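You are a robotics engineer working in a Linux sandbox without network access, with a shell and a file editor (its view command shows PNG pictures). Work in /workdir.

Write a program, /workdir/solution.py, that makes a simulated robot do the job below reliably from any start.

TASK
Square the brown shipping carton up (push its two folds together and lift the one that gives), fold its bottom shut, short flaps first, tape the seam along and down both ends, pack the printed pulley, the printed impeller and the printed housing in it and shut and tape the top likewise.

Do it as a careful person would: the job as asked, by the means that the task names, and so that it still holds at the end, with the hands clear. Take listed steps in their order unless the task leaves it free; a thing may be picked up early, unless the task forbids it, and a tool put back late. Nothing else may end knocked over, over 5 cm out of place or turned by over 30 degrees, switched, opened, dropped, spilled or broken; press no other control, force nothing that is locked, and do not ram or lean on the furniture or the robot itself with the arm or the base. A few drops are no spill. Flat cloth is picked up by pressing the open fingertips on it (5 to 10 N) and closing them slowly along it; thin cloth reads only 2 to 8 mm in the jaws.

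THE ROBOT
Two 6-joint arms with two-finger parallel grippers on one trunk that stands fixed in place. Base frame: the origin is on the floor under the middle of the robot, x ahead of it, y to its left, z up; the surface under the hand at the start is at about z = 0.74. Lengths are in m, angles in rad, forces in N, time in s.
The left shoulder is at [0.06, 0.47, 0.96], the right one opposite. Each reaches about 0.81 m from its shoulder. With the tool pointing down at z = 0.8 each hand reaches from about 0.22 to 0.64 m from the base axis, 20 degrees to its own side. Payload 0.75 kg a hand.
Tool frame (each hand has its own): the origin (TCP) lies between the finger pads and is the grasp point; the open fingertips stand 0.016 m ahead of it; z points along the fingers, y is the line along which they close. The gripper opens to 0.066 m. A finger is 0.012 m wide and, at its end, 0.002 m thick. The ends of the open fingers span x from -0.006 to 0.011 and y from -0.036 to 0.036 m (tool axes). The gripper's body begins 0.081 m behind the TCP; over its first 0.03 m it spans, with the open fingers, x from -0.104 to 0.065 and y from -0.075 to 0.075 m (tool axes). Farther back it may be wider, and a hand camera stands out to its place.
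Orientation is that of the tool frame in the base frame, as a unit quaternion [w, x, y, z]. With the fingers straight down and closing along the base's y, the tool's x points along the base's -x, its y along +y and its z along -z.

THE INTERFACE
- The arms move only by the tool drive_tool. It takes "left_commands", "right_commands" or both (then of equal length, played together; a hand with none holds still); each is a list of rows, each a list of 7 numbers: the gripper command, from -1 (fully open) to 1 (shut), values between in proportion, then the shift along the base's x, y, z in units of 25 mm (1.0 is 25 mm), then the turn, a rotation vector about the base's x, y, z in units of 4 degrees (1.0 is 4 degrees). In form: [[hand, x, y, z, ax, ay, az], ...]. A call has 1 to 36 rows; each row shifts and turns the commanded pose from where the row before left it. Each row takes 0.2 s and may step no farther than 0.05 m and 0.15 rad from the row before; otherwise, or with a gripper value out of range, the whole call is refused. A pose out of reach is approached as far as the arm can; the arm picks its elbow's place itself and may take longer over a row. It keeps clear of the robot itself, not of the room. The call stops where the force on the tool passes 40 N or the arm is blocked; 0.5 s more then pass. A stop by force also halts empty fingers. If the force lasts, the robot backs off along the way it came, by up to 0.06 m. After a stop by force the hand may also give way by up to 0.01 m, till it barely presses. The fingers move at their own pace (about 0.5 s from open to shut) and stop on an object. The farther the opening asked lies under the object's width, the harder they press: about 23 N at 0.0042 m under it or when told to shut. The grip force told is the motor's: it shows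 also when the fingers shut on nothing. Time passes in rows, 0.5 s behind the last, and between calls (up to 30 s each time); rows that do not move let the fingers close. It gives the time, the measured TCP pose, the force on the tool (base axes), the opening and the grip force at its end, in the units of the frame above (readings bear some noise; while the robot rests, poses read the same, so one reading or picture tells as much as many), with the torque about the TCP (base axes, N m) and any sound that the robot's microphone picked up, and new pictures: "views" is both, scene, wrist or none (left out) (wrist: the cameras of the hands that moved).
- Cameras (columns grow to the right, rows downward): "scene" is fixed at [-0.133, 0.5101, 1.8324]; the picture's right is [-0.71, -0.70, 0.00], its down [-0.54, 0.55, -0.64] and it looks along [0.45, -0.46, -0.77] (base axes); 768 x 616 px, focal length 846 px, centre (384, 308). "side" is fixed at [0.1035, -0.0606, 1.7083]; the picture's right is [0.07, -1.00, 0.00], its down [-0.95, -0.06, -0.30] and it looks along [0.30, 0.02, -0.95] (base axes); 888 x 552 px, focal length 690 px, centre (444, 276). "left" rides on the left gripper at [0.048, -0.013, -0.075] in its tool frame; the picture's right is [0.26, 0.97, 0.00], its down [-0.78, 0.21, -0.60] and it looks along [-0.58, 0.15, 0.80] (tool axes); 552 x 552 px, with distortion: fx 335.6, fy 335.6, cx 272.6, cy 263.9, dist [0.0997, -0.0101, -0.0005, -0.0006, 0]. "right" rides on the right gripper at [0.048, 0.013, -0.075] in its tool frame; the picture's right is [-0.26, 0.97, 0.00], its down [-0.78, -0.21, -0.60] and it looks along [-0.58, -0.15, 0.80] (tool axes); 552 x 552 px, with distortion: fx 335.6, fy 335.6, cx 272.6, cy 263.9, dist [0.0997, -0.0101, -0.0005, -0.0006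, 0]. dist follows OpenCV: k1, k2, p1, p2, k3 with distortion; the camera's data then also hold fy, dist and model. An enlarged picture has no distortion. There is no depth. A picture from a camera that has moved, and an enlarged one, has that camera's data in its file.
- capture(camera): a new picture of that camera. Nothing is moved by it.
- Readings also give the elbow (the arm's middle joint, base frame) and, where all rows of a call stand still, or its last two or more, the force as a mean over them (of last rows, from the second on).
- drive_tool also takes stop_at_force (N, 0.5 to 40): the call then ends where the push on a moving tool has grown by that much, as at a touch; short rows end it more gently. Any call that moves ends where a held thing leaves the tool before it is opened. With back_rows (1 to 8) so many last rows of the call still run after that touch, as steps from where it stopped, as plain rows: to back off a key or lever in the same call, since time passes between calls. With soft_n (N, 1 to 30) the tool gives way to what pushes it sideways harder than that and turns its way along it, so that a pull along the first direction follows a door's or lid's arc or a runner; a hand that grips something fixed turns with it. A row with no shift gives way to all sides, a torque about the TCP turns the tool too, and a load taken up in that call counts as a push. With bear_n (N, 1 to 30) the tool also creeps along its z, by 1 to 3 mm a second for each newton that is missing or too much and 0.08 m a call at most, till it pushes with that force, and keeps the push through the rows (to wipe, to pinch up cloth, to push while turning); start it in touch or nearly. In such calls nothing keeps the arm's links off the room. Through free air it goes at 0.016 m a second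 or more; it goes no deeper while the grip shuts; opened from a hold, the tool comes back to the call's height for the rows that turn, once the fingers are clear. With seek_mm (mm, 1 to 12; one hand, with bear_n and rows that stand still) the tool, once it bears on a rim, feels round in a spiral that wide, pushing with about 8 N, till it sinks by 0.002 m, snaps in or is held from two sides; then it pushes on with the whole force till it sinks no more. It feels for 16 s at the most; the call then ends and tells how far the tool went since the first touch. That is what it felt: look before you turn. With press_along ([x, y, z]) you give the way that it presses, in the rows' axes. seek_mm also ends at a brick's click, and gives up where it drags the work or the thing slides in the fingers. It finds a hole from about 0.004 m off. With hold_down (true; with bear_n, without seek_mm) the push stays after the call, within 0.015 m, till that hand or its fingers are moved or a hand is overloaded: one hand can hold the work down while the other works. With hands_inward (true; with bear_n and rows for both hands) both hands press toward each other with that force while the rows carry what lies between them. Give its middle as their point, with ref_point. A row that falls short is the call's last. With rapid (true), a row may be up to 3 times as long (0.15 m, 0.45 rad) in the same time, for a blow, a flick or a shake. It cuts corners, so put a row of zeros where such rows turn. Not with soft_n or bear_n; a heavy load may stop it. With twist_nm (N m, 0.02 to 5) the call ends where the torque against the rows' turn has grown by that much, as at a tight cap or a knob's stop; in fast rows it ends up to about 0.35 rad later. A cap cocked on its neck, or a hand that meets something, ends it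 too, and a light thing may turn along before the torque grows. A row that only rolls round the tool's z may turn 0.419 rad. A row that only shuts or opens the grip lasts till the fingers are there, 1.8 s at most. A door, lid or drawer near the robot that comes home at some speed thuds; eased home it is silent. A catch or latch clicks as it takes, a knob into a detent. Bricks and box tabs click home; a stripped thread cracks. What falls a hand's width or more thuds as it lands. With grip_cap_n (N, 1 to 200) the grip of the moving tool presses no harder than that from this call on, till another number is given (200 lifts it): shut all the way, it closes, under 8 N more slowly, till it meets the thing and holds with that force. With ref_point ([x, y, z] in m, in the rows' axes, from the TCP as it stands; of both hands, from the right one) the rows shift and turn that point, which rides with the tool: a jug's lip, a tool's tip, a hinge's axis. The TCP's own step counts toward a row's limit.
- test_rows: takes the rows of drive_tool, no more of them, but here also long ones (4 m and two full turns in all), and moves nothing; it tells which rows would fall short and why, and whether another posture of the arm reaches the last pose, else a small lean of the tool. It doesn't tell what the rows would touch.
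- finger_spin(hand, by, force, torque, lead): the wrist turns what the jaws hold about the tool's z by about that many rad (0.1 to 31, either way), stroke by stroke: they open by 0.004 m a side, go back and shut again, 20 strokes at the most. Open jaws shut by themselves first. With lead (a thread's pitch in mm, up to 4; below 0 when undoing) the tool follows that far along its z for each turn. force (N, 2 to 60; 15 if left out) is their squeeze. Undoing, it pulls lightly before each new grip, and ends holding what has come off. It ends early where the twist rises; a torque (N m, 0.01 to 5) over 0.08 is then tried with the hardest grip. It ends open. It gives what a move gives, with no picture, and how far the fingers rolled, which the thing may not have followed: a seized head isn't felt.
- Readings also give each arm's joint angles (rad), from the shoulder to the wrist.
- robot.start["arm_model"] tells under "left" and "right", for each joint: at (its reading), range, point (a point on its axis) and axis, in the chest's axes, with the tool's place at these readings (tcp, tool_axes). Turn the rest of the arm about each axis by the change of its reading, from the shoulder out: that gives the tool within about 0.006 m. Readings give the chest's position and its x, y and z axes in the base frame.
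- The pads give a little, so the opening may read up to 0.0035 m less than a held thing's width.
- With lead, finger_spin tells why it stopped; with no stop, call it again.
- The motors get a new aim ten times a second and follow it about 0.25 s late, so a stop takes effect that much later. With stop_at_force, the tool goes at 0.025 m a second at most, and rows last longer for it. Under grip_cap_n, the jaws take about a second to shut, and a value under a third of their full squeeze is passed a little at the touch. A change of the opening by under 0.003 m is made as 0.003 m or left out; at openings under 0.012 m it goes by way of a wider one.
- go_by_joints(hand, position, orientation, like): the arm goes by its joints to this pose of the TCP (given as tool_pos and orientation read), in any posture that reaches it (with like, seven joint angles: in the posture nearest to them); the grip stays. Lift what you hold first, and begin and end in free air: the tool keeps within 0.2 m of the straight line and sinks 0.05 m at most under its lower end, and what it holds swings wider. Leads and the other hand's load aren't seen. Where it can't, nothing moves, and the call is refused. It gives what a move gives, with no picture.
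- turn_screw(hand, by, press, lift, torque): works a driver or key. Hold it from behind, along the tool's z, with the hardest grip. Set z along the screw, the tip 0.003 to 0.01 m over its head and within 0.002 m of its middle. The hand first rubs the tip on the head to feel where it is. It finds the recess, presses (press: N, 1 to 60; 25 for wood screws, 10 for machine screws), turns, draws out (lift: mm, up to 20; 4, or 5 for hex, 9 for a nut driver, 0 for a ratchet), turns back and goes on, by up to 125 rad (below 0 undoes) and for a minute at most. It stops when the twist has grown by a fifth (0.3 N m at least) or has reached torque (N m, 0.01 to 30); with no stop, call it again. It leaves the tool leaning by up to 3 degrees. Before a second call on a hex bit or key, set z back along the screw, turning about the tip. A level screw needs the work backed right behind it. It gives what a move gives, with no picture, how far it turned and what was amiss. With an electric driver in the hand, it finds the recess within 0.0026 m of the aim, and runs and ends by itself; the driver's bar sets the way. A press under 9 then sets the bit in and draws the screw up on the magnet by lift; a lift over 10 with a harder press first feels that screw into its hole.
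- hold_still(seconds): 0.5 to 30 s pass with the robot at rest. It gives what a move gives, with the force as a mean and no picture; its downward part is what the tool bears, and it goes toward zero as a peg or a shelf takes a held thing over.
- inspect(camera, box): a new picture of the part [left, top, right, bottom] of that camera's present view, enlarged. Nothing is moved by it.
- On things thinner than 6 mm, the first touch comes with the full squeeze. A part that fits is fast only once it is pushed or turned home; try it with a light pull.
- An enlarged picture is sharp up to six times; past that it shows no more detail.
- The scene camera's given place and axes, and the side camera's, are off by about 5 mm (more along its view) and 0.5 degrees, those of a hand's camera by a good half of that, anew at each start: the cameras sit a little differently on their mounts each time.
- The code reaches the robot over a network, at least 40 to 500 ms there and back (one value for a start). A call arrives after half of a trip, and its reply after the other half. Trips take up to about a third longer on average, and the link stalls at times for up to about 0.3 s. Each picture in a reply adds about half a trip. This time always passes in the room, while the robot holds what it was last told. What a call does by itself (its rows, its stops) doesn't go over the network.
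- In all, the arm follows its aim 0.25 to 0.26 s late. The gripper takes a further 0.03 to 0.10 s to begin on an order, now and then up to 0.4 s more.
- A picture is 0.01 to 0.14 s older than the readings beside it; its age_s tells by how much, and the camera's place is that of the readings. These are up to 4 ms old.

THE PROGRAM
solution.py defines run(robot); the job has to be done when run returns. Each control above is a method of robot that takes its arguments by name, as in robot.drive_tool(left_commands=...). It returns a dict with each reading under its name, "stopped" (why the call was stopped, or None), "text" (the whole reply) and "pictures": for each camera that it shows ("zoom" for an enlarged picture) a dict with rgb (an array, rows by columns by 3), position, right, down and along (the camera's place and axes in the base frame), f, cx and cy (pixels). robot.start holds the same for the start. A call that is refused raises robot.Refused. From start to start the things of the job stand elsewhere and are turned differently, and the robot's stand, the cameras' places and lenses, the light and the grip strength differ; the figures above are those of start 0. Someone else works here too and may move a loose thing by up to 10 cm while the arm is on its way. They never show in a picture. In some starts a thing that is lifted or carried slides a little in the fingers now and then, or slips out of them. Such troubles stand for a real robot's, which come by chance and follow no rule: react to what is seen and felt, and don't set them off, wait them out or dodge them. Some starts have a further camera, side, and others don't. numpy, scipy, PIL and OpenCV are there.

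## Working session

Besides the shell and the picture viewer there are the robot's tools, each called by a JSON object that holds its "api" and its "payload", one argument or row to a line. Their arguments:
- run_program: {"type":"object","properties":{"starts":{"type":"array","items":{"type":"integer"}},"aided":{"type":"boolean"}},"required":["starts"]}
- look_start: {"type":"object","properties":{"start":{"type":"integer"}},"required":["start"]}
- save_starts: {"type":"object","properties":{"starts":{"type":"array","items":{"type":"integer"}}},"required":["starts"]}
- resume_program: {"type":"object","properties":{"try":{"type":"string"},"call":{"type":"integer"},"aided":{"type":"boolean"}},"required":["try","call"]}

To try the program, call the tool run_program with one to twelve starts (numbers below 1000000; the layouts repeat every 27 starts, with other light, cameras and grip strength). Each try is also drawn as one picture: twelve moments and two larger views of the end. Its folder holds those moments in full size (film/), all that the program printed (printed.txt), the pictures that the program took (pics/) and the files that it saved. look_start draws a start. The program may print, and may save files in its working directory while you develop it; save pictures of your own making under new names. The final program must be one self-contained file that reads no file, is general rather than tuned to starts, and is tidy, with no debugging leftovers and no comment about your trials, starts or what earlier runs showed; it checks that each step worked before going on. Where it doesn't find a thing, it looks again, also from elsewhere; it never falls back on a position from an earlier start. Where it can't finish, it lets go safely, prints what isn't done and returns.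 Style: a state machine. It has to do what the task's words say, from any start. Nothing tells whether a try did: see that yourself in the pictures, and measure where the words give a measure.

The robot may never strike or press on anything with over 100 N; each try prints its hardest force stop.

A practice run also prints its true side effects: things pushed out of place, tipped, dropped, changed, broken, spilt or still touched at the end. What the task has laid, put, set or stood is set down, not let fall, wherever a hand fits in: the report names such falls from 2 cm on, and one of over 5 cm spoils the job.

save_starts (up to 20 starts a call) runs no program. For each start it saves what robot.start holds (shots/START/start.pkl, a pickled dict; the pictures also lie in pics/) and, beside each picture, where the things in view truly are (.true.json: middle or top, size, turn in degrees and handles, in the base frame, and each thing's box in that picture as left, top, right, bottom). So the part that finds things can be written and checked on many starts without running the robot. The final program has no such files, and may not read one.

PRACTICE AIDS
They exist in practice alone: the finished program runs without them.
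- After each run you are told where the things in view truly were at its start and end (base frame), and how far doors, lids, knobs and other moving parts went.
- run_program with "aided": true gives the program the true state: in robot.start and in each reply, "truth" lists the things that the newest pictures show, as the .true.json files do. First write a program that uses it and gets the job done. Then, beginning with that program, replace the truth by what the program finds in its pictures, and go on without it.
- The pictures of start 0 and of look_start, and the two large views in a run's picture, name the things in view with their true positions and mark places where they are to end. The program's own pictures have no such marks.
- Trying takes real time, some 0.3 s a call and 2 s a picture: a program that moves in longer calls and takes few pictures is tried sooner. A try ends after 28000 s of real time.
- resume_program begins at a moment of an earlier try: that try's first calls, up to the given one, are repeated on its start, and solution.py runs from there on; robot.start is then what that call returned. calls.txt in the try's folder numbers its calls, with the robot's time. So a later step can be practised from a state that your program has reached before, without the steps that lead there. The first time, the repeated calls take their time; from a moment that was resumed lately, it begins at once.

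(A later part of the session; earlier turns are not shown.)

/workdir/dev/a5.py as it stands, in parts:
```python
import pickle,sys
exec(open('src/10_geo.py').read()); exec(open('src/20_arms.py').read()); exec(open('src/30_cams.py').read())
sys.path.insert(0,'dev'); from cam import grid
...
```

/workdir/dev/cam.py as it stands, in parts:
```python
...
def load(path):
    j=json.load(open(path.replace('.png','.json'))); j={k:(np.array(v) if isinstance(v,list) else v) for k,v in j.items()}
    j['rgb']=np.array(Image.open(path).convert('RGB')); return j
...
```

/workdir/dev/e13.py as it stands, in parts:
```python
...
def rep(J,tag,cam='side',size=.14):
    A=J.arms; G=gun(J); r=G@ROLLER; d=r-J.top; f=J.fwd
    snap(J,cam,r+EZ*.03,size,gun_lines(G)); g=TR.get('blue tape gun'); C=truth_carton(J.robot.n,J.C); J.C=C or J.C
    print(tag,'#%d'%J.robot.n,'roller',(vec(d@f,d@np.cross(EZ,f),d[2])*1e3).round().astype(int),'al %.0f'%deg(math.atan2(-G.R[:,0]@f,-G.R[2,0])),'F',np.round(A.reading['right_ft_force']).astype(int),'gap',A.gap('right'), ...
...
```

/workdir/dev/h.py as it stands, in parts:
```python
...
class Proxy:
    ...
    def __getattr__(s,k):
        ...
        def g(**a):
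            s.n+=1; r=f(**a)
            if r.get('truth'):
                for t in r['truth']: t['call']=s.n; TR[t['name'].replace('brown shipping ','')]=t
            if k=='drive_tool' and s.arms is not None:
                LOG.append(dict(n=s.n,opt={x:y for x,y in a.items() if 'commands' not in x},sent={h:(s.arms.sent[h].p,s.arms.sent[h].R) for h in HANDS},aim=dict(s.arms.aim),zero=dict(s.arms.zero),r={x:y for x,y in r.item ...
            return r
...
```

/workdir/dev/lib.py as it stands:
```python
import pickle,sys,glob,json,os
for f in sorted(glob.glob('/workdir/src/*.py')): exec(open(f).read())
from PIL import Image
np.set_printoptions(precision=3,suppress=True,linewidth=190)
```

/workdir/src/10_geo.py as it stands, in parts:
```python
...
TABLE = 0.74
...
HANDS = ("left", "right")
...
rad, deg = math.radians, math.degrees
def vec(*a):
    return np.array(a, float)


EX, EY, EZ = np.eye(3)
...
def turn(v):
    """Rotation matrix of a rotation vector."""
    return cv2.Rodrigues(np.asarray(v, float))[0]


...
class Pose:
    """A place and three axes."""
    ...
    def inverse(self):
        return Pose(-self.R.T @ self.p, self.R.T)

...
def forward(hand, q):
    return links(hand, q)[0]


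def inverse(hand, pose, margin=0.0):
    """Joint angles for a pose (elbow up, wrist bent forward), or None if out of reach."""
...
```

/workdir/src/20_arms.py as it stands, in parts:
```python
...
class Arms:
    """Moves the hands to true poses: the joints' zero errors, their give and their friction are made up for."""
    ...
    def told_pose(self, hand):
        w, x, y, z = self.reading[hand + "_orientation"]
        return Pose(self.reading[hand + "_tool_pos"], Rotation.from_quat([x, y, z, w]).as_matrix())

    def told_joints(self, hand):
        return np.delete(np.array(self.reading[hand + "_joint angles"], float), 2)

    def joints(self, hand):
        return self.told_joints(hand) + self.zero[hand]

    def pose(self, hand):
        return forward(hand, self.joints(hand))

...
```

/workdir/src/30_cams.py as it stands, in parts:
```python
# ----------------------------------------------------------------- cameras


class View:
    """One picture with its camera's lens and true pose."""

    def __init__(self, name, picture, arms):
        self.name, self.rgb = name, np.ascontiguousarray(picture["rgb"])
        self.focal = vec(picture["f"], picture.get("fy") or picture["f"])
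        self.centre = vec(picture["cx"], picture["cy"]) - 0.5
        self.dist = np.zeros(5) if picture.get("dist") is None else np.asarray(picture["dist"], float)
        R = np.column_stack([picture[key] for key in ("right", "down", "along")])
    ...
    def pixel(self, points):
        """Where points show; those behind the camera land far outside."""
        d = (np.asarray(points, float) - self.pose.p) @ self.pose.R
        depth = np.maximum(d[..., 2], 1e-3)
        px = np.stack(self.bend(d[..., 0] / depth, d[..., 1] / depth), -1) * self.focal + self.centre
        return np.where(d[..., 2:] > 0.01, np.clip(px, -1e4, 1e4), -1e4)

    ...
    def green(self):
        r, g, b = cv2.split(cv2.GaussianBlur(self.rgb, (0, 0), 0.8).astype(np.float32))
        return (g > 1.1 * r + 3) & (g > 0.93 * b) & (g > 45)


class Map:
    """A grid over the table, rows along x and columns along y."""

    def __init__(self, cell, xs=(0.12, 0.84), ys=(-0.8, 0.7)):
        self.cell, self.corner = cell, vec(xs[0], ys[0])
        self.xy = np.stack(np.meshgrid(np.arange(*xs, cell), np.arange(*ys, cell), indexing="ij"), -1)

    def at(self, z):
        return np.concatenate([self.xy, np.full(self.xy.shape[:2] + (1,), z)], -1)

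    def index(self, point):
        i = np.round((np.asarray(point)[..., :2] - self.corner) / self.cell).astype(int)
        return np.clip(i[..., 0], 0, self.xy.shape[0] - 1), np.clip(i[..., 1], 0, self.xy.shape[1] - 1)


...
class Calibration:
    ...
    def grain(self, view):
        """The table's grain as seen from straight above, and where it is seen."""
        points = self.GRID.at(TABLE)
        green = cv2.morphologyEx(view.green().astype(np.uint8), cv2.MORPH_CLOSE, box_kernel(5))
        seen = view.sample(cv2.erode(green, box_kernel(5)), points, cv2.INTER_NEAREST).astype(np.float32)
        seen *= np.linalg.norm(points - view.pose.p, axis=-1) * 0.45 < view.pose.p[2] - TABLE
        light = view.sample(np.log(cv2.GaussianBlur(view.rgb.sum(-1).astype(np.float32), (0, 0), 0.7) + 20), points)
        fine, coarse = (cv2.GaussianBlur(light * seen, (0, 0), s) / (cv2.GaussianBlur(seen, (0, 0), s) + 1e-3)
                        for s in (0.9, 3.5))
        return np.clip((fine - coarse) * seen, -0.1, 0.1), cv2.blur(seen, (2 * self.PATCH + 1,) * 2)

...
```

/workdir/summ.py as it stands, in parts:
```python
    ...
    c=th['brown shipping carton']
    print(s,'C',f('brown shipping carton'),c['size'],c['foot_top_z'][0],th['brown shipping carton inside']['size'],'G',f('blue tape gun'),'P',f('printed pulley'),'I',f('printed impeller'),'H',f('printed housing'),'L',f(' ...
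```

View /tmp/m.png

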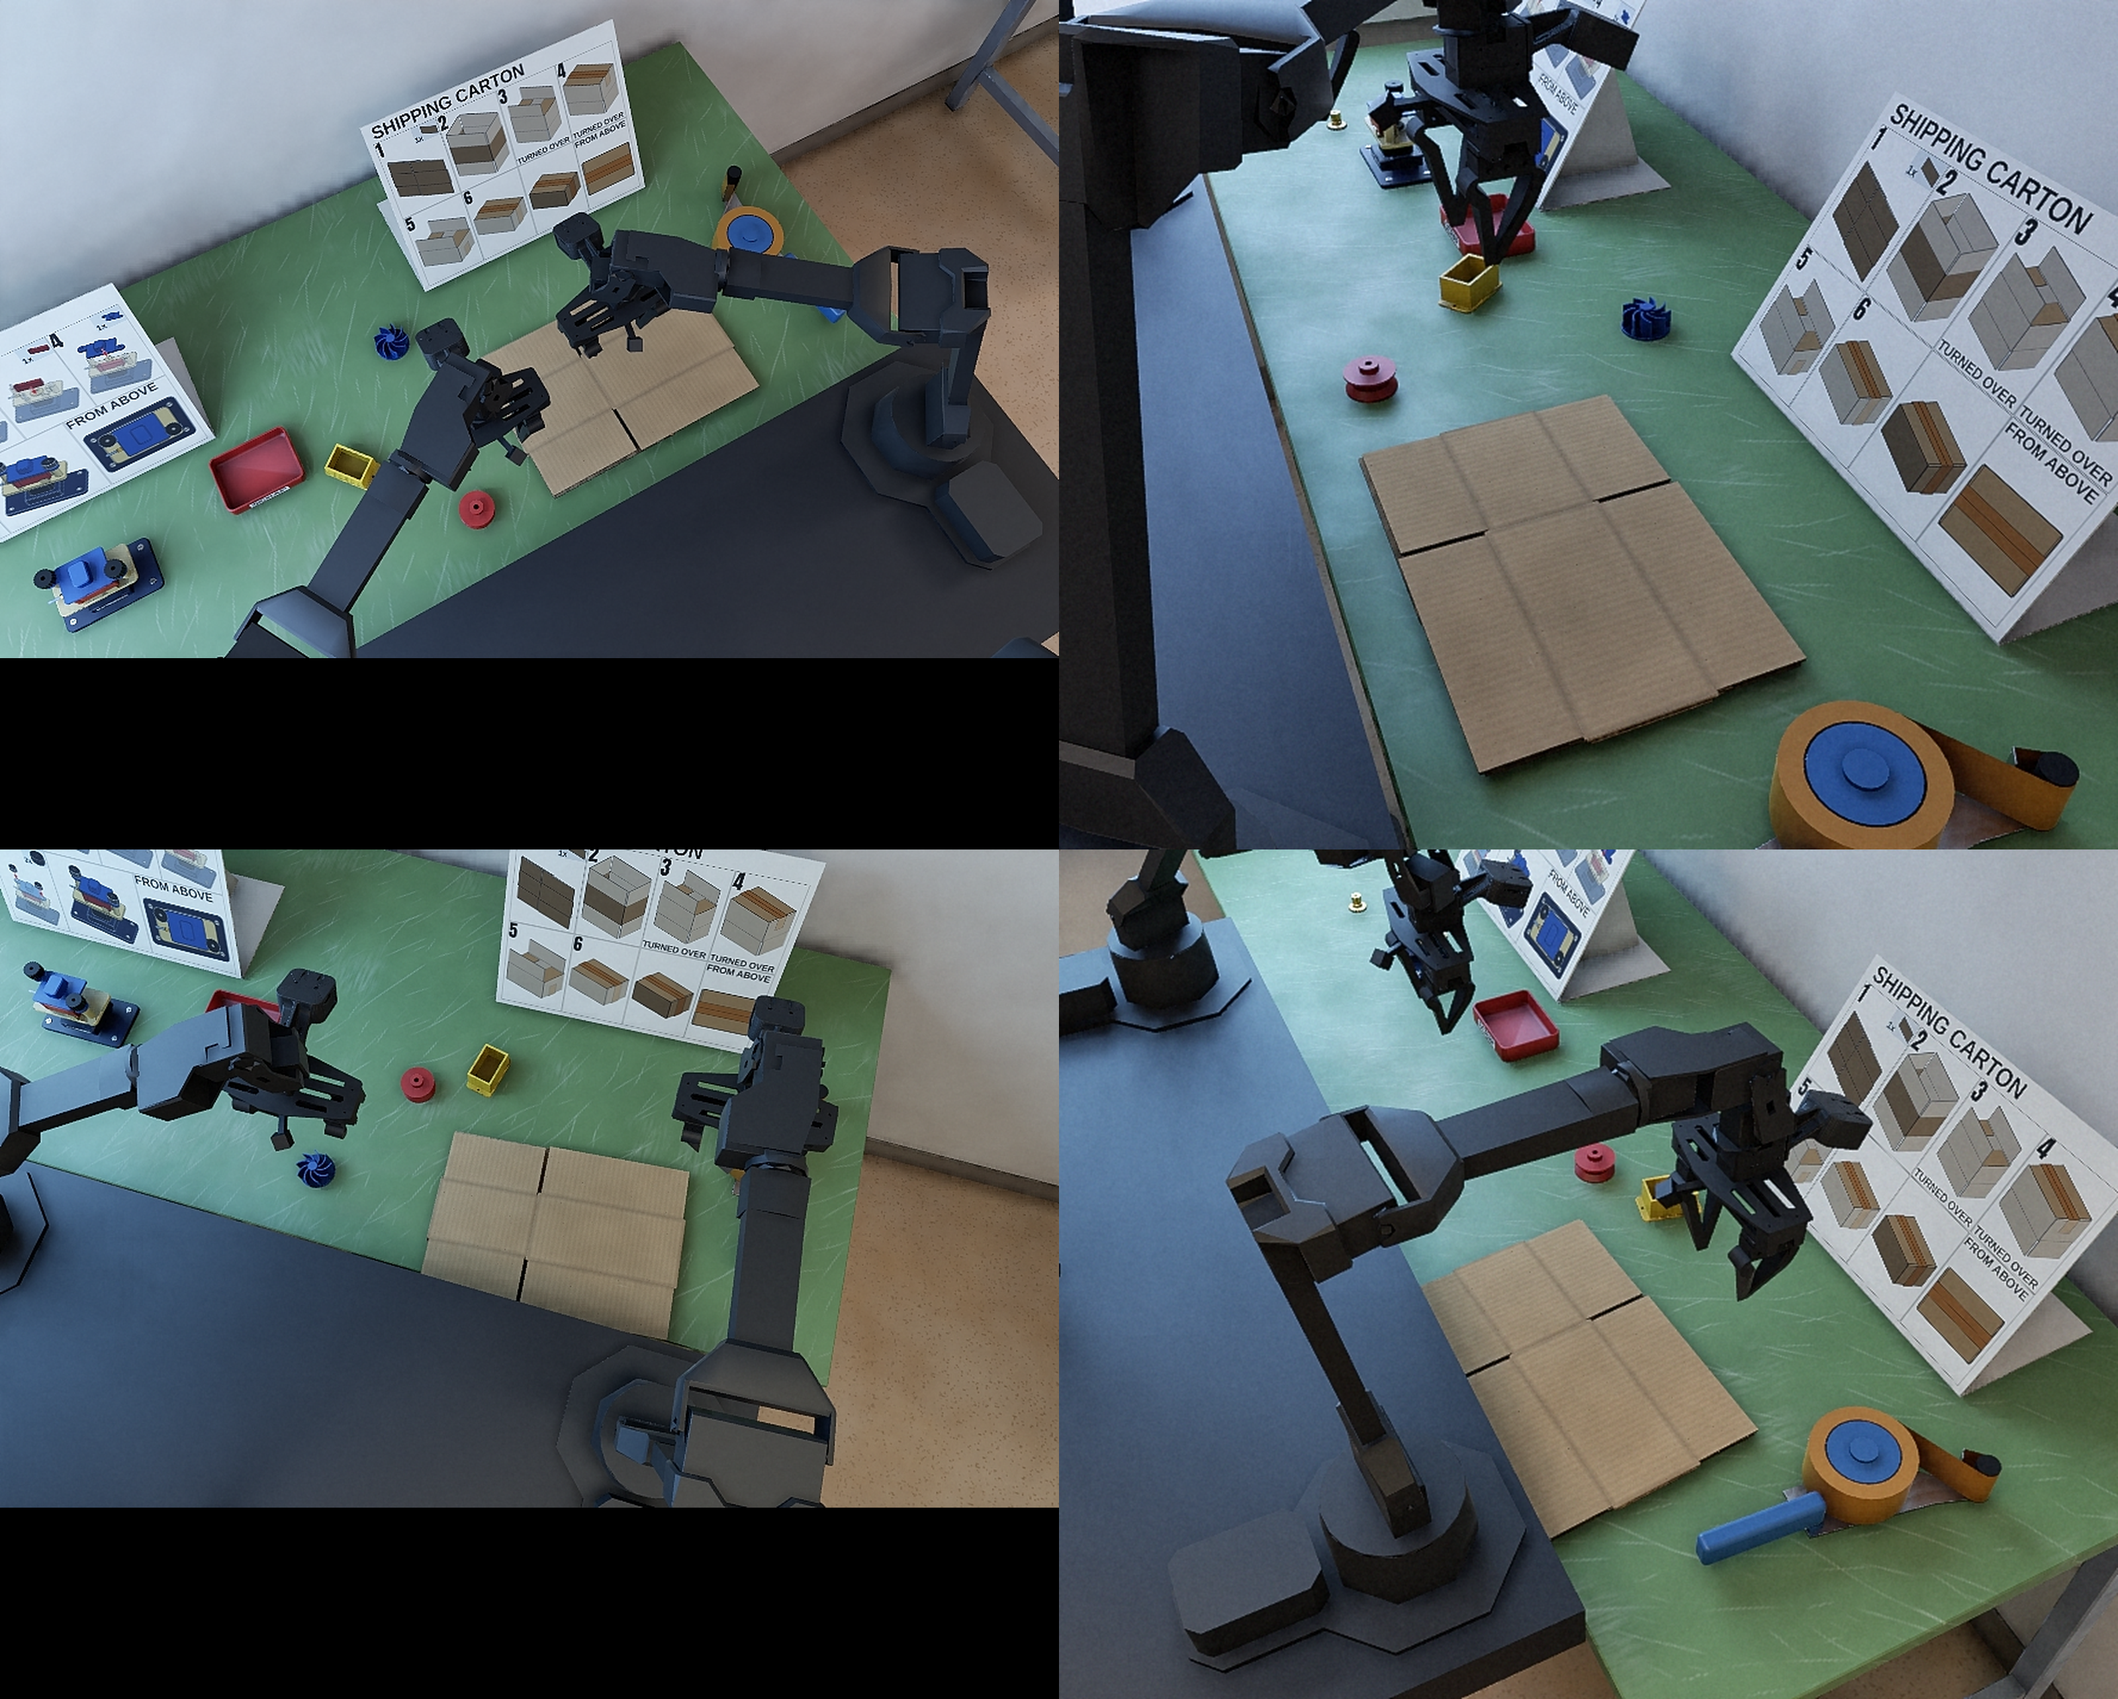

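```bash
cd /workdir && cat mont.py; ls runs/*/look_*.pkl; cat > /tmp/a.py <<'E'
exec(open('/workdir/dev/lib.py').read())
fs=['runs/026_start15/look_077.pkl','runs/030_start15/look_113.pkl','runs/043_start15/look_257.pkl']
rows=[]
for f in fs:
    tag,V,C,TR,H=pickle.load(open(f,'rb')); print(tag)
    rows.append(np.hstack([cv2.resize(v['rgb'],(int(v['rgb'].shape[1]*330/v['rgb'].shape[0]),330),interpolation=cv2.INTER_AREA) for v in V]))
Image.fromarray(np.vstack(rows)).save('/tmp/m.png')
E
python /tmp/a.py
```

```text
import sys
from PIL import Image
# usage: mont.py out cols width files...
out,cols,w=sys.argv[1],int(sys.argv[2]),int(sys.argv[3]); fs=sys.argv[4:]
ims=[Image.open(f).convert('RGB') for f in fs]
ims=[i.resize((w,int(i.height*w/i.width)),Image.LANCZOS) for i in ims]
rows=[ims[i:i+cols] for i in range(0,len(ims),cols)]
H=sum(max(i.height for i in r) for r in rows)
W=Image.new('RGB',(cols*w,H)); y=0
for r in rows:
    for k,i in enumerate(r): W.paste(i,(k*w,y))
    y+=max(i.height for i in r)
W.save(out)
runs/022_start15/look_016.pkl
runs/022_start15/look_039.pkl
runs/023_start15/look_039.pkl
runs/023_start15/look_066.pkl
runs/023_start15/look_087.pkl
runs/024_start15/look_039.pkl
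runs/025_start15/look_016.pkl
runs/025_start15/look_048.pkl
runs/025_start15/look_082.pkl
runs/026_start15/look_048.pkl
runs/026_start15/look_077.pkl
runs/026_start15/look_095.pkl
runs/026_start15/look_116.pkl
runs/027_start15/look_121.pkl
runs/028_start15/look_132.pkl
runs/030_start15/look_113.pkl
runs/030_start15/look_124.pkl
runs/039_start15/look_215.pkl
runs/040_start15/look_217.pkl
runs/042_start15/look_213.pkl
runs/043_start15/look_232.pkl
runs/043_start15/look_257.pkl
free
free
spread
```

View /tmp/m.png

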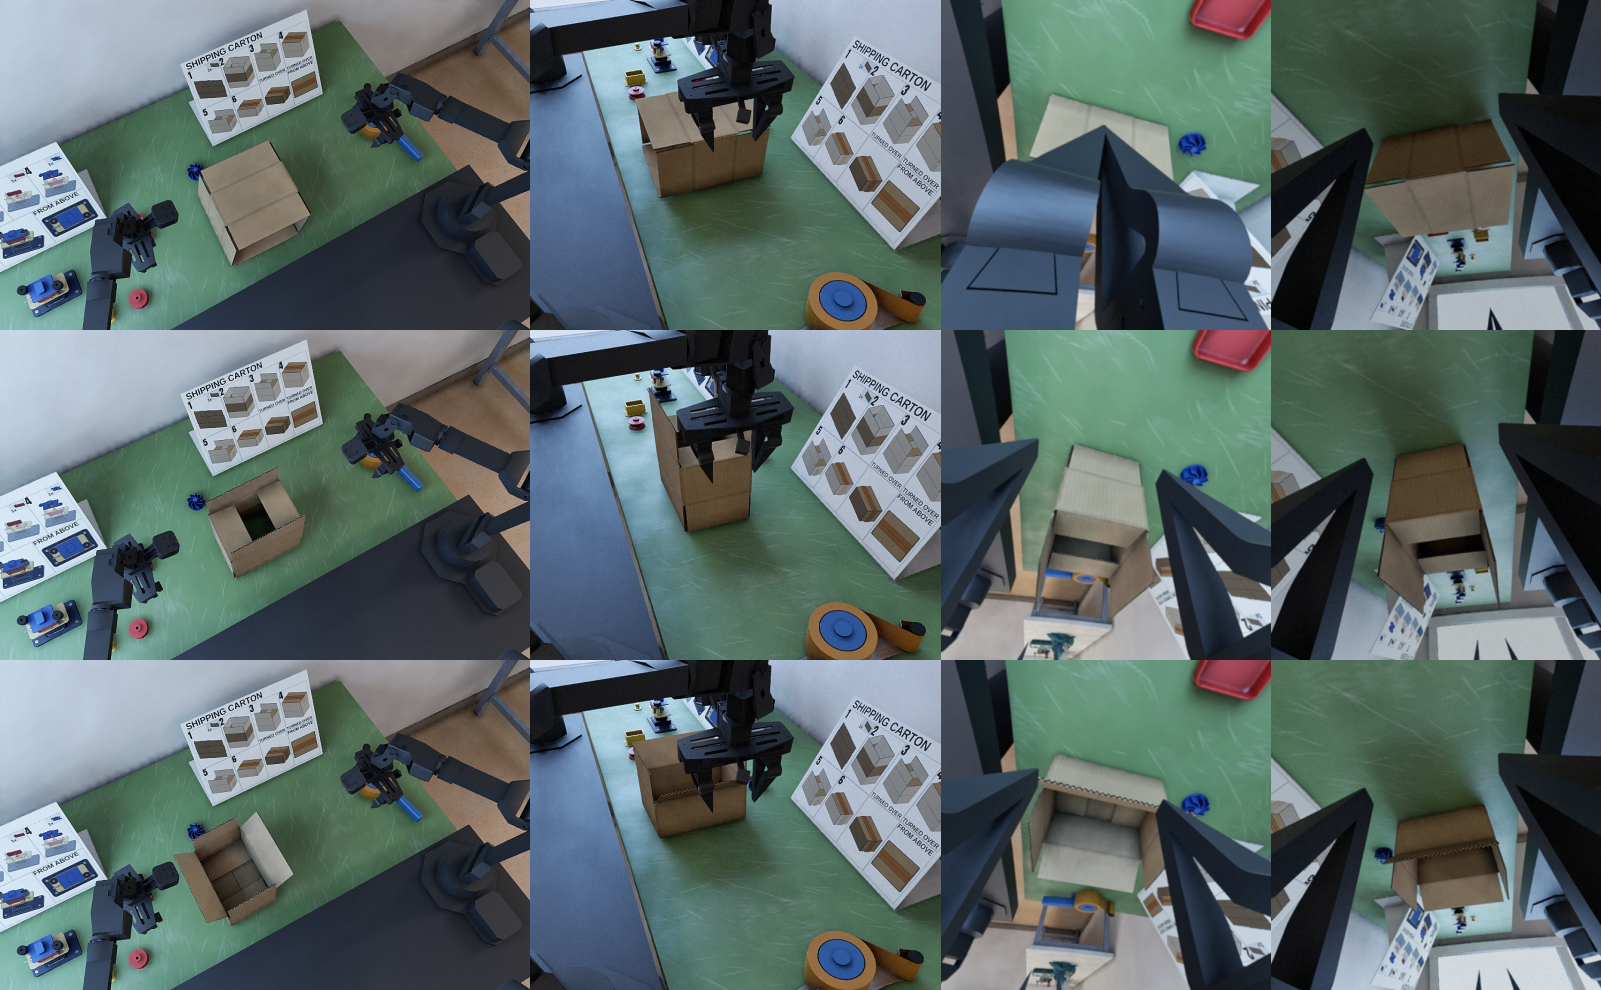

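```bash
cd /workdir
cat > dev/shots.py <<'E'
exec(open('/workdir/dev/lib.py').read())
class FakeRobot:
    def __init__(s,st): s.start=st
def shot(n):
    st=pickle.load(open('/workdir/shots/%d/start.pkl'%n,'rb')); A=Arms(FakeRobot(st))
    V={k:View(k,p,A) for k,p in st['pictures'].items()}; T={}
    for k in V:
        for t in json.load(open('/workdir/shots/%d/pics/000_%s.true.json'%(n,k)))['things']: T.setdefault(t['name'].replace('brown shipping ','').replace('printed ',''),{}).update(t)
    return V,T
E
cat > /tmp/a.py <<'E'
exec(open('/workdir/dev/shots.py').read())
import matplotlib; matplotlib.use('Agg'); import matplotlib.pyplot as plt
S={}
rng=np.random.default_rng(0)
names=set()
for n in range(39):
    V,T=shot(n); names|={k for k in T if not k.startswith('carton')}
    for k in('side','scene'):
        v=V[k]; hsv=cv2.cvtColor(cv2.GaussianBlur(v.rgb,(0,0),.8),cv2.COLOR_RGB2HSV_FULL)
        def add(name,P):
            px=v.pixel(P).round().astype(int); ok=(px>=0).all(1)&(px[:,0]<hsv.shape[1])&(px[:,1]<hsv.shape[0])
            S.setdefault(name,[]).append(hsv[px[ok,1],px[ok,0]])
        for p in('pulley','impeller','housing'):
            if p in T: add(p,np.array(T[p]['centre'])+rng.uniform(-.012,.012,(40,3)))
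        if 'carton' in T: add('carton',np.array(T['carton']['centre'])+rng.uniform(-.08,.08,(60,3))*[1,1,0])
        g=T.get('blue tape gun')
        if g:
            G=Pose(vec(*g['centre'][:2],TABLE),turn(EZ*rad(g['yaw']))); t=rng.uniform(0,7,40)
            add('roll',G@np.c_[.0355+.047*np.cos(t),.009+.047*np.sin(t),t*0+.045]); add('handle',G@np.c_[rng.uniform(-.14,-.05,40),t*0-.0185,t*0+.03])
        add('table',np.c_[rng.uniform(.3,.55,100),rng.uniform(-.5,.5,100),np.full(100,.74)])
print(names)
fig,ax=plt.subplots(2,1,figsize=(12,8))
for k,c in dict(table='g',pulley='r',impeller='navy',housing='y',carton='k',roll='orange',handle='c').items():
    a=np.vstack(S[k]).astype(float); h=(a[:,0]*360/256+40)%360-40; ax[0].plot(h,a[:,1]/255,'.',ms=2,color=c); ax[1].plot(h,a[:,2],'.',ms=2,color=c)
plt.tight_layout(); plt.savefig('/tmp/m.png',dpi=90)
E
python /tmp/a.py
```

```text
Traceback (most recent call last):
  File "/tmp/a.py", line 2, in <module>
    import matplotlib; matplotlib.use('Agg'); import matplotlib.pyplot as plt
    ^^^^^^^^^^^^^^^^^
ModuleNotFoundError: No module named 'matplotlib'
```

View /tmp/m.png

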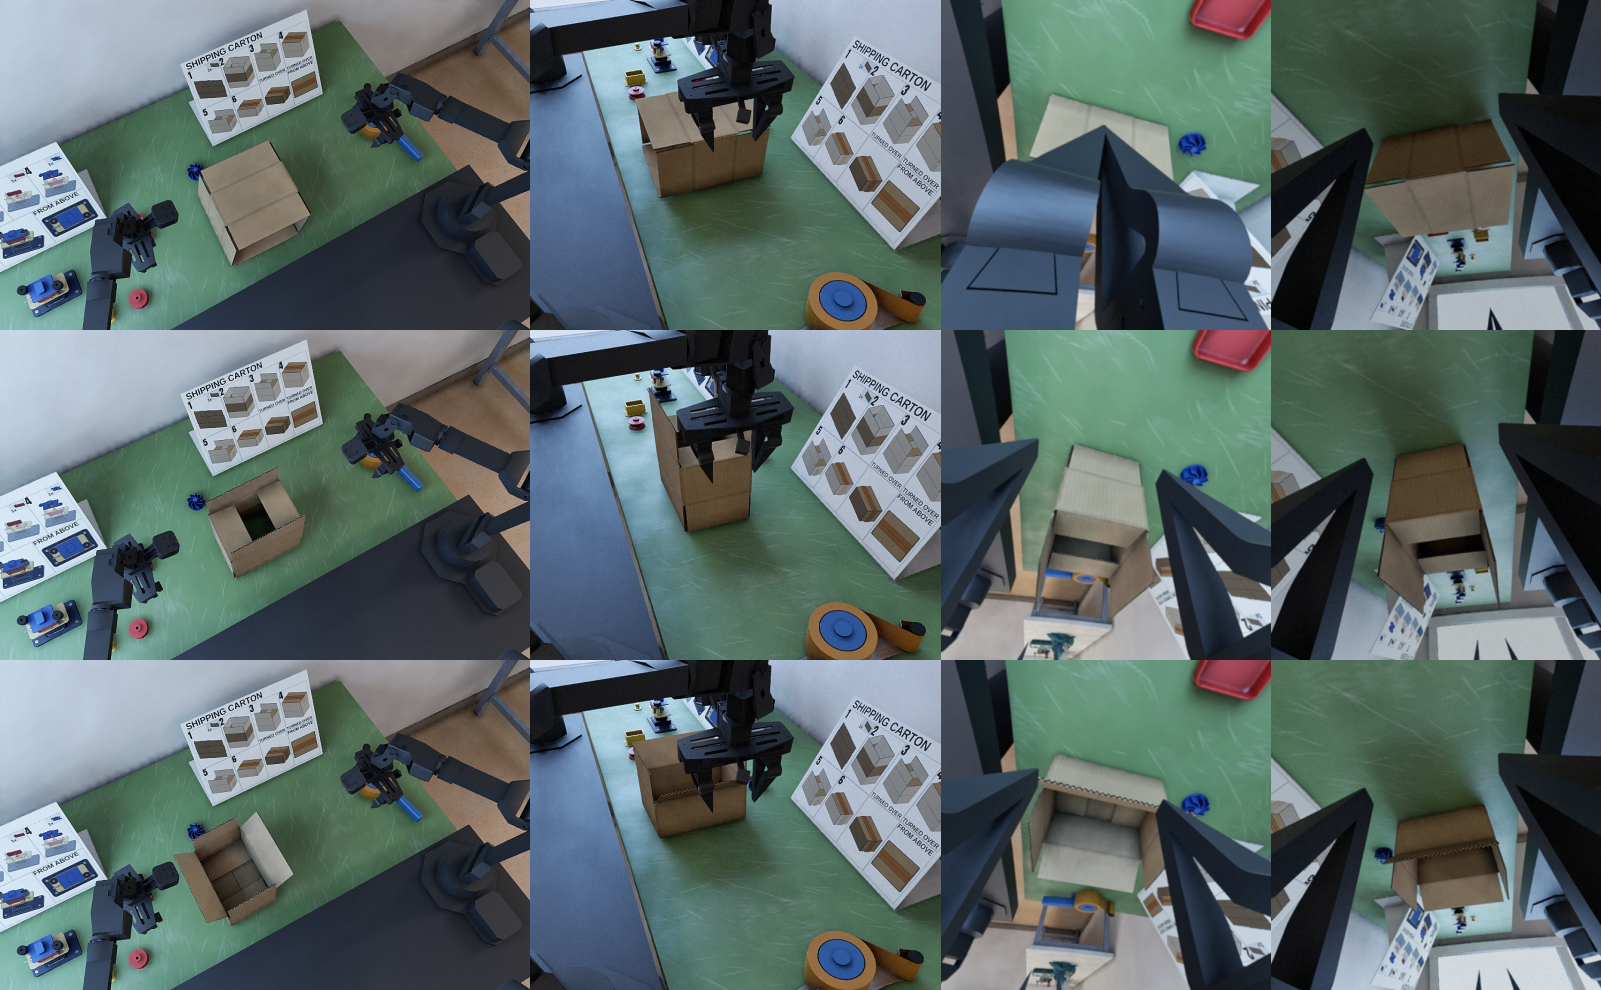

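```bash
cd /workdir && python - <<'E'
s=open('/tmp/a.py').read().replace("import matplotlib; matplotlib.use('Agg'); import matplotlib.pyplot as plt\n","")
s=s[:s.index('fig,ax')]+'''
im=np.full((620,1100,3),255,np.uint8)
for h in range(-40,320,20): cv2.line(im,((h+40)*3,0),((h+40)*3,620),(225,)*3); cv2.putText(im,str(h),((h+40)*3,615),0,.35,(0,0,0))
for s in range(11): cv2.line(im,(0,300-s*30),(1100,300-s*30),(225,)*3); cv2.putText(im,str(s/10),(1070,300-s*30),0,.35,(0,0,0))
for k,c in dict(table=(0,160,0),pulley=(255,0,0),impeller=(0,0,160),housing=(200,200,0),carton=(0,0,0),roll=(255,140,0),handle=(0,200,220)).items():
    a=np.vstack(S[k]).astype(float); h=((a[:,0]*360/256+40)%360*3+rng.uniform(0,4,len(a))).astype(int); im[(300-a[:,1]/255*300).astype(int),h]=c; im[(600-a[:,2]).astype(int),h]=c
Image.fromarray(im).save('/tmp/m.png')
'''
open('/tmp/a.py','w').write(s)
E
python /tmp/a.py
```

```text
{'impeller', 'leaflet', 'blue tape gun', 'housing', 'pulley', 'red scrap tray'}
```

View /tmp/m.png

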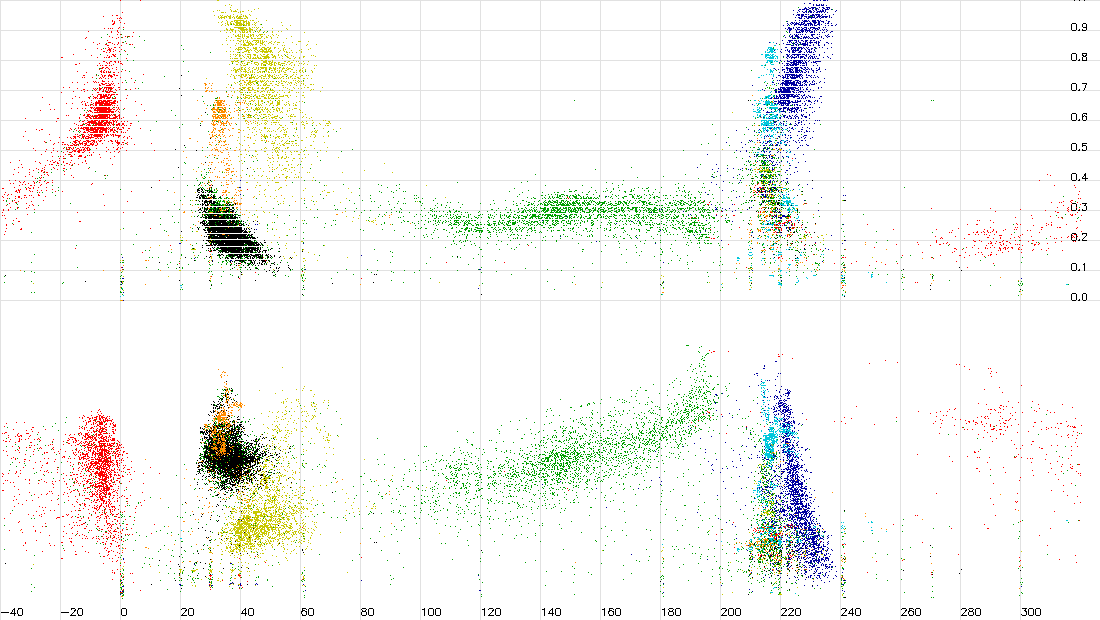

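```bash
cd /workdir && python - <<'E'
s=open('src/30_cams.py').read()
a=s.index('class View:'); b=s.index('class Map:')
new='''COLOURS = {  # lowest and highest hue in degrees, least saturation
    "table": (75, 203, 0.11), "brown": (12, 60, 0.07), "red": (-70, 10, 0.2), "yellow": (37, 72, 0.42),
    "navy": (214, 250, 0.52), "orange": (22, 39, 0.42), "blue": (205, 224, 0.45)}


class View:
    """One picture, freed of its distortion, with its camera's lens and true pose."""

    def __init__(self, name, picture, arms):
        self.name, self.rgb, self.layers = name, np.ascontiguousarray(picture["rgb"]), {}
        self.focal = vec(picture["f"], picture.get("fy") or picture["f"])
        self.centre = vec(picture["cx"], picture["cy"]) - 0.5
        self.size = np.array(self.rgb.shape[1::-1])
        if picture.get("dist") is not None:
            lens = np.vstack([np.column_stack([np.diag(self.focal), self.centre]), EZ])
            self.rgb = cv2.undistort(self.rgb, lens, np.asarray(picture["dist"], float))
        R = np.column_stack([picture[key] for key in ("right", "down", "along")])
        self.pose = self.told = Pose(picture["position"], Rotation.from_matrix(R).as_matrix())
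        self.joints = {hand: arms.told_joints(hand) for hand in HANDS}
        if name in HANDS:
            self.mount = arms.told_pose(name).inverse() @ self.told

    def correct(self, zero, errors):
        """Puts the camera where it truly is, given the joints' zero errors and the mounts' errors."""
        error = errors.get(self.name, np.zeros(6))
        base = self.told
        if self.name in HANDS:
            base = forward(self.name, self.joints[self.name] + zero[self.name]) @ self.mount
        self.pose = base @ Pose(error[:3], turn(error[3:]))
        return self

    def pixel(self, points):
        """Where points show; those behind the camera land far outside."""
        d = (np.asarray(points, float) - self.pose.p) @ self.pose.R
        px = d[..., :2] / np.maximum(d[..., 2:], 0.01) * self.focal + self.centre
        return np.where(d[..., 2:] > 0.01, np.clip(px, -1e4, 1e4), -1e4)

    def ray(self, pixels):
        n = (np.asarray(pixels, float) - self.centre) / self.focal
        return np.concatenate([n, np.ones(n.shape[:-1] + (1,))], -1) @ self.pose.R.T

    def sample(self, image, points, blend=cv2.INTER_LINEAR):
        """The image's values at a grid of points; zero outside the picture."""
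        px = self.pixel(points).astype(np.float32)
        return cv2.remap(image, px[..., 0], px[..., 1], blend)

    def mask(self, colour):
        """1 where the picture has that colour, else 0."""
        if colour not in self.layers:
            smooth = cv2.GaussianBlur(self.rgb.astype(np.float32), (0, 0), 0.8)
            hue, saturation, value = cv2.split(cv2.cvtColor(smooth, cv2.COLOR_RGB2HSV))
            low, high, least = COLOURS[colour]
            fits = ((hue - low) % 360 < high - low) & (saturation > least) & (saturation * value > 9)
            self.layers[colour] = fits.astype(np.float32)
        return self.layers[colour]

    def evidence(self, colour):
        """How much each pixel speaks for a thing of that colour: the table rules it out, anything else may hide it."""
        if ("for", colour) not in self.layers:
            self.layers["for", colour] = 1.15 * self.mask(colour) - 0.85 * self.mask("table") - 0.15
        return self.layers["for", colour]

    def slopes(self):
        """The products xx, xy and yy of the picture's slopes in colour."""
        if "slopes" not in self.layers:
            light = cv2.GaussianBlur(np.log(self.rgb.astype(np.float32) + 25), (0, 0), 1.2)
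            x, y = (cv2.Sobel(light, -1, k, 1 - k, scale=1 / 8) for k in (1, 0))
            self.layers["slopes"] = np.stack([(a * b).mean(-1) for a, b in ((x, x), (x, y), (y, y))], -1)
        return self.layers["slopes"]

    def outline(self, solids, margin=0):
        """The pixels that some convex solids cover, as a window of the picture and a mask in it."""
        corners = [self.pixel(solid) for solid in solids]
        every = np.concatenate(corners)
        low = np.clip(every.min(0).astype(int) - margin, 0, self.size)
        high = np.clip(every.max(0).astype(int) + margin + 2, 0, self.size)
        if (high <= low).any() or every.min() <= -1e4:
            return np.s_[:1, :1], np.zeros((1, 1), np.uint8)
        mask = np.zeros((high - low)[::-1], np.uint8)
        for px in corners:
            cv2.fillConvexPoly(mask, cv2.convexHull(np.round((px - low) * 8).astype(np.int32)), 1, shift=3)
        return np.s_[low[1]:high[1], low[0]:high[0]], mask


'''
s=s[:a]+new+s[b:]
s=s.replace("cv2.morphologyEx(view.green().astype(np.uint8), cv2.MORPH_CLOSE","cv2.morphologyEx(view.mask(\"table\").astype(np.uint8), cv2.MORPH_CLOSE")
s=s.replace("# ----------------------------------------------------------------- cameras\n\n\n","# ----------------------------------------------------------------- cameras\n\n")
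open('src/30_cams.py','w').write(s)
E
cat > /tmp/a.py <<'E'
exec(open('/workdir/dev/shots.py').read())
ims=[]
M=Map(.002,(.1,.85),(-.85,.85))
for n in range(27):
    V,T=shot(n); print(n,*['%s %s y%d'%(k[:4],np.round(T[k].get('centre',T[k].get('top'))[:2],2),T[k].get('yaw',0)) for k in('carton','leaflet','blue tape gun','red scrap tray') if k in T and 'centre' in T[k]], T.get('leaflet',{}).get('size'))
E
python /tmp/a.py | sed 's/0\././g; s/  */ /g'; ls runs/*/ov_*.png | tail -8; python - <<'E'
import json
for t in json.load(open('/workdir/shots/22/pics/000_scene.true.json'))['things']:
    if 'carton' not in t['name']: print(t)
E
```

```text
0 cart [ .4 -.11] y-81 leaf [ .73 -.09] y-84 blue [ .42 -.45] y11 [.42, .193, .265]
1 cart [ .42 -.04] y-90 None
2 cart [ .37 -.08] y-113 leaf [ .71 -.08] y-90 red [.49 .38] y-90 [.42, .193, .265]
3 cart [ .39 -.1 ] y-77 leaf [ .69 -.12] y-87 red [.54 .33] y-90 [.42, .193, .265]
4 cart [ .38 -.11] y-118 None
5 cart [ .33 -.1 ] y-92 leaf [ .73 -.14] y-88 blue [ .42 -.47] y23 red [.49 .38] y-90 [.42, .193, .265]
6 cart [ .34 -.2 ] y-88 None
7 cart [ .38 -.18] y-110 leaf [ .68 -.14] y-77 blue [ .44 -.51] y19 red [.49 .33] y-90 [.42, .193, .265]
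8 cart [ .37 -.19] y-77 leaf [ .74 -.19] y-82 blue [ .54 -.58] y-3 red [.49 .28] y-90 [.42, .193, .265]
9 cart [ .35 -.1 ] y-66 leaf [ .72 -.13] y-87 blue [ .41 -.46] y25 red [.49 .38] y-90 [.42, .193, .265]
10 cart [ .38 -.08] y-96 None
11 cart [ .39 -.1 ] y-48 red [.49 .38] y-90 None
12 cart [ .4 -.17] y-85 None
13 cart [ .39 -.14] y-79 None
14 cart [ .48 -.05] y-77 red [.54 .43] y-90 None
15 cart [ .37 -.1 ] y-90 None
16 cart [ .45 -.12] y-88 leaf [ .75 -.15] y-95 blue [ .44 -.5 ] y9 [.42, .193, .265]
17 cart [ .5 -.12] y-100 None
18 cart [ .36 -.18] y-64 leaf [ .71 -.2 ] y-93 blue [ .4 -.5] y15 [.42, .193, .265]
19 cart [ .44 -.06] y-84 leaf [ .74 -.19] y-92 blue [ .42 -.38] y4 red [.54 .43] y-90 [.42, .193, .265]
20 cart [ .41 -.18] y-103 leaf [ .68 -.2 ] y-90 blue [ .46 -.54] y8 red [.54 .33] y-90 [.42, .193, .265]
21 cart [.42 .03] y-102 red [.54 .48] y-90 None
22 cart [ .3 -.22] y-85 blue [ .47 -.56] y-4 None
23 cart [ .46 -.16] y-72 leaf [ .71 -.12] y-79 blue [ .44 -.53] y11 [.42, .193, .265]
24 cart [ .42 -.14] y-69 None
25 cart [ .37 -.18] y-91 leaf [ .72 -.14] y-103 blue [ .46 -.56] y7 red [.54 .33] y-90 [.42, .193, .265]
26 cart [ .42 -.16] y-90 None
runs/042_start15/ov_188.png
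runs/042_start15/ov_197.png
runs/042_start15/ov_202.png
runs/042_start15/ov_203.png
runs/042_start15/ov_206.png
runs/043_start15/ov_235.png
runs/044_start15/ov_163.png
runs/044_start15/ov_170.png
{'name': 'printed pulley', 'centre': [0.468, -0.025, 0.755], 'size': [0.052, 0.052, 0.03], 'yaw': 100.0, 'tilt': 0, 'foot_top_z': [0.74, 0.77], 'box': [374, 213, 404, 242]}
{'name': 'printed impeller', 'centre': [0.294, 0.081, 0.754], 'size': [0.054, 0.054, 0.028], 'yaw': 166.0, 'tilt': 0, 'foot_top_z': [0.74, 0.768]}
{'name': 'printed housing', 'centre': [0.522, -0.124, 0.757], 'size': [0.076, 0.044, 0.034], 'yaw': 168.0, 'tilt': 0, 'foot_top_z': [0.74, 0.774], 'box': [418, 236, 466, 270]}
{'name': 'blue tape gun', 'centre': [0.468, -0.561, 0.769], 'size': [0.307, 0.125, 0.058], 'yaw': -4.0, 'tilt': 0, 'foot_top_z': [0.74, 0.798], 'handles': [[0.373, -0.572, 0.769]], 'box': [462, 404, 684, 519]}
```

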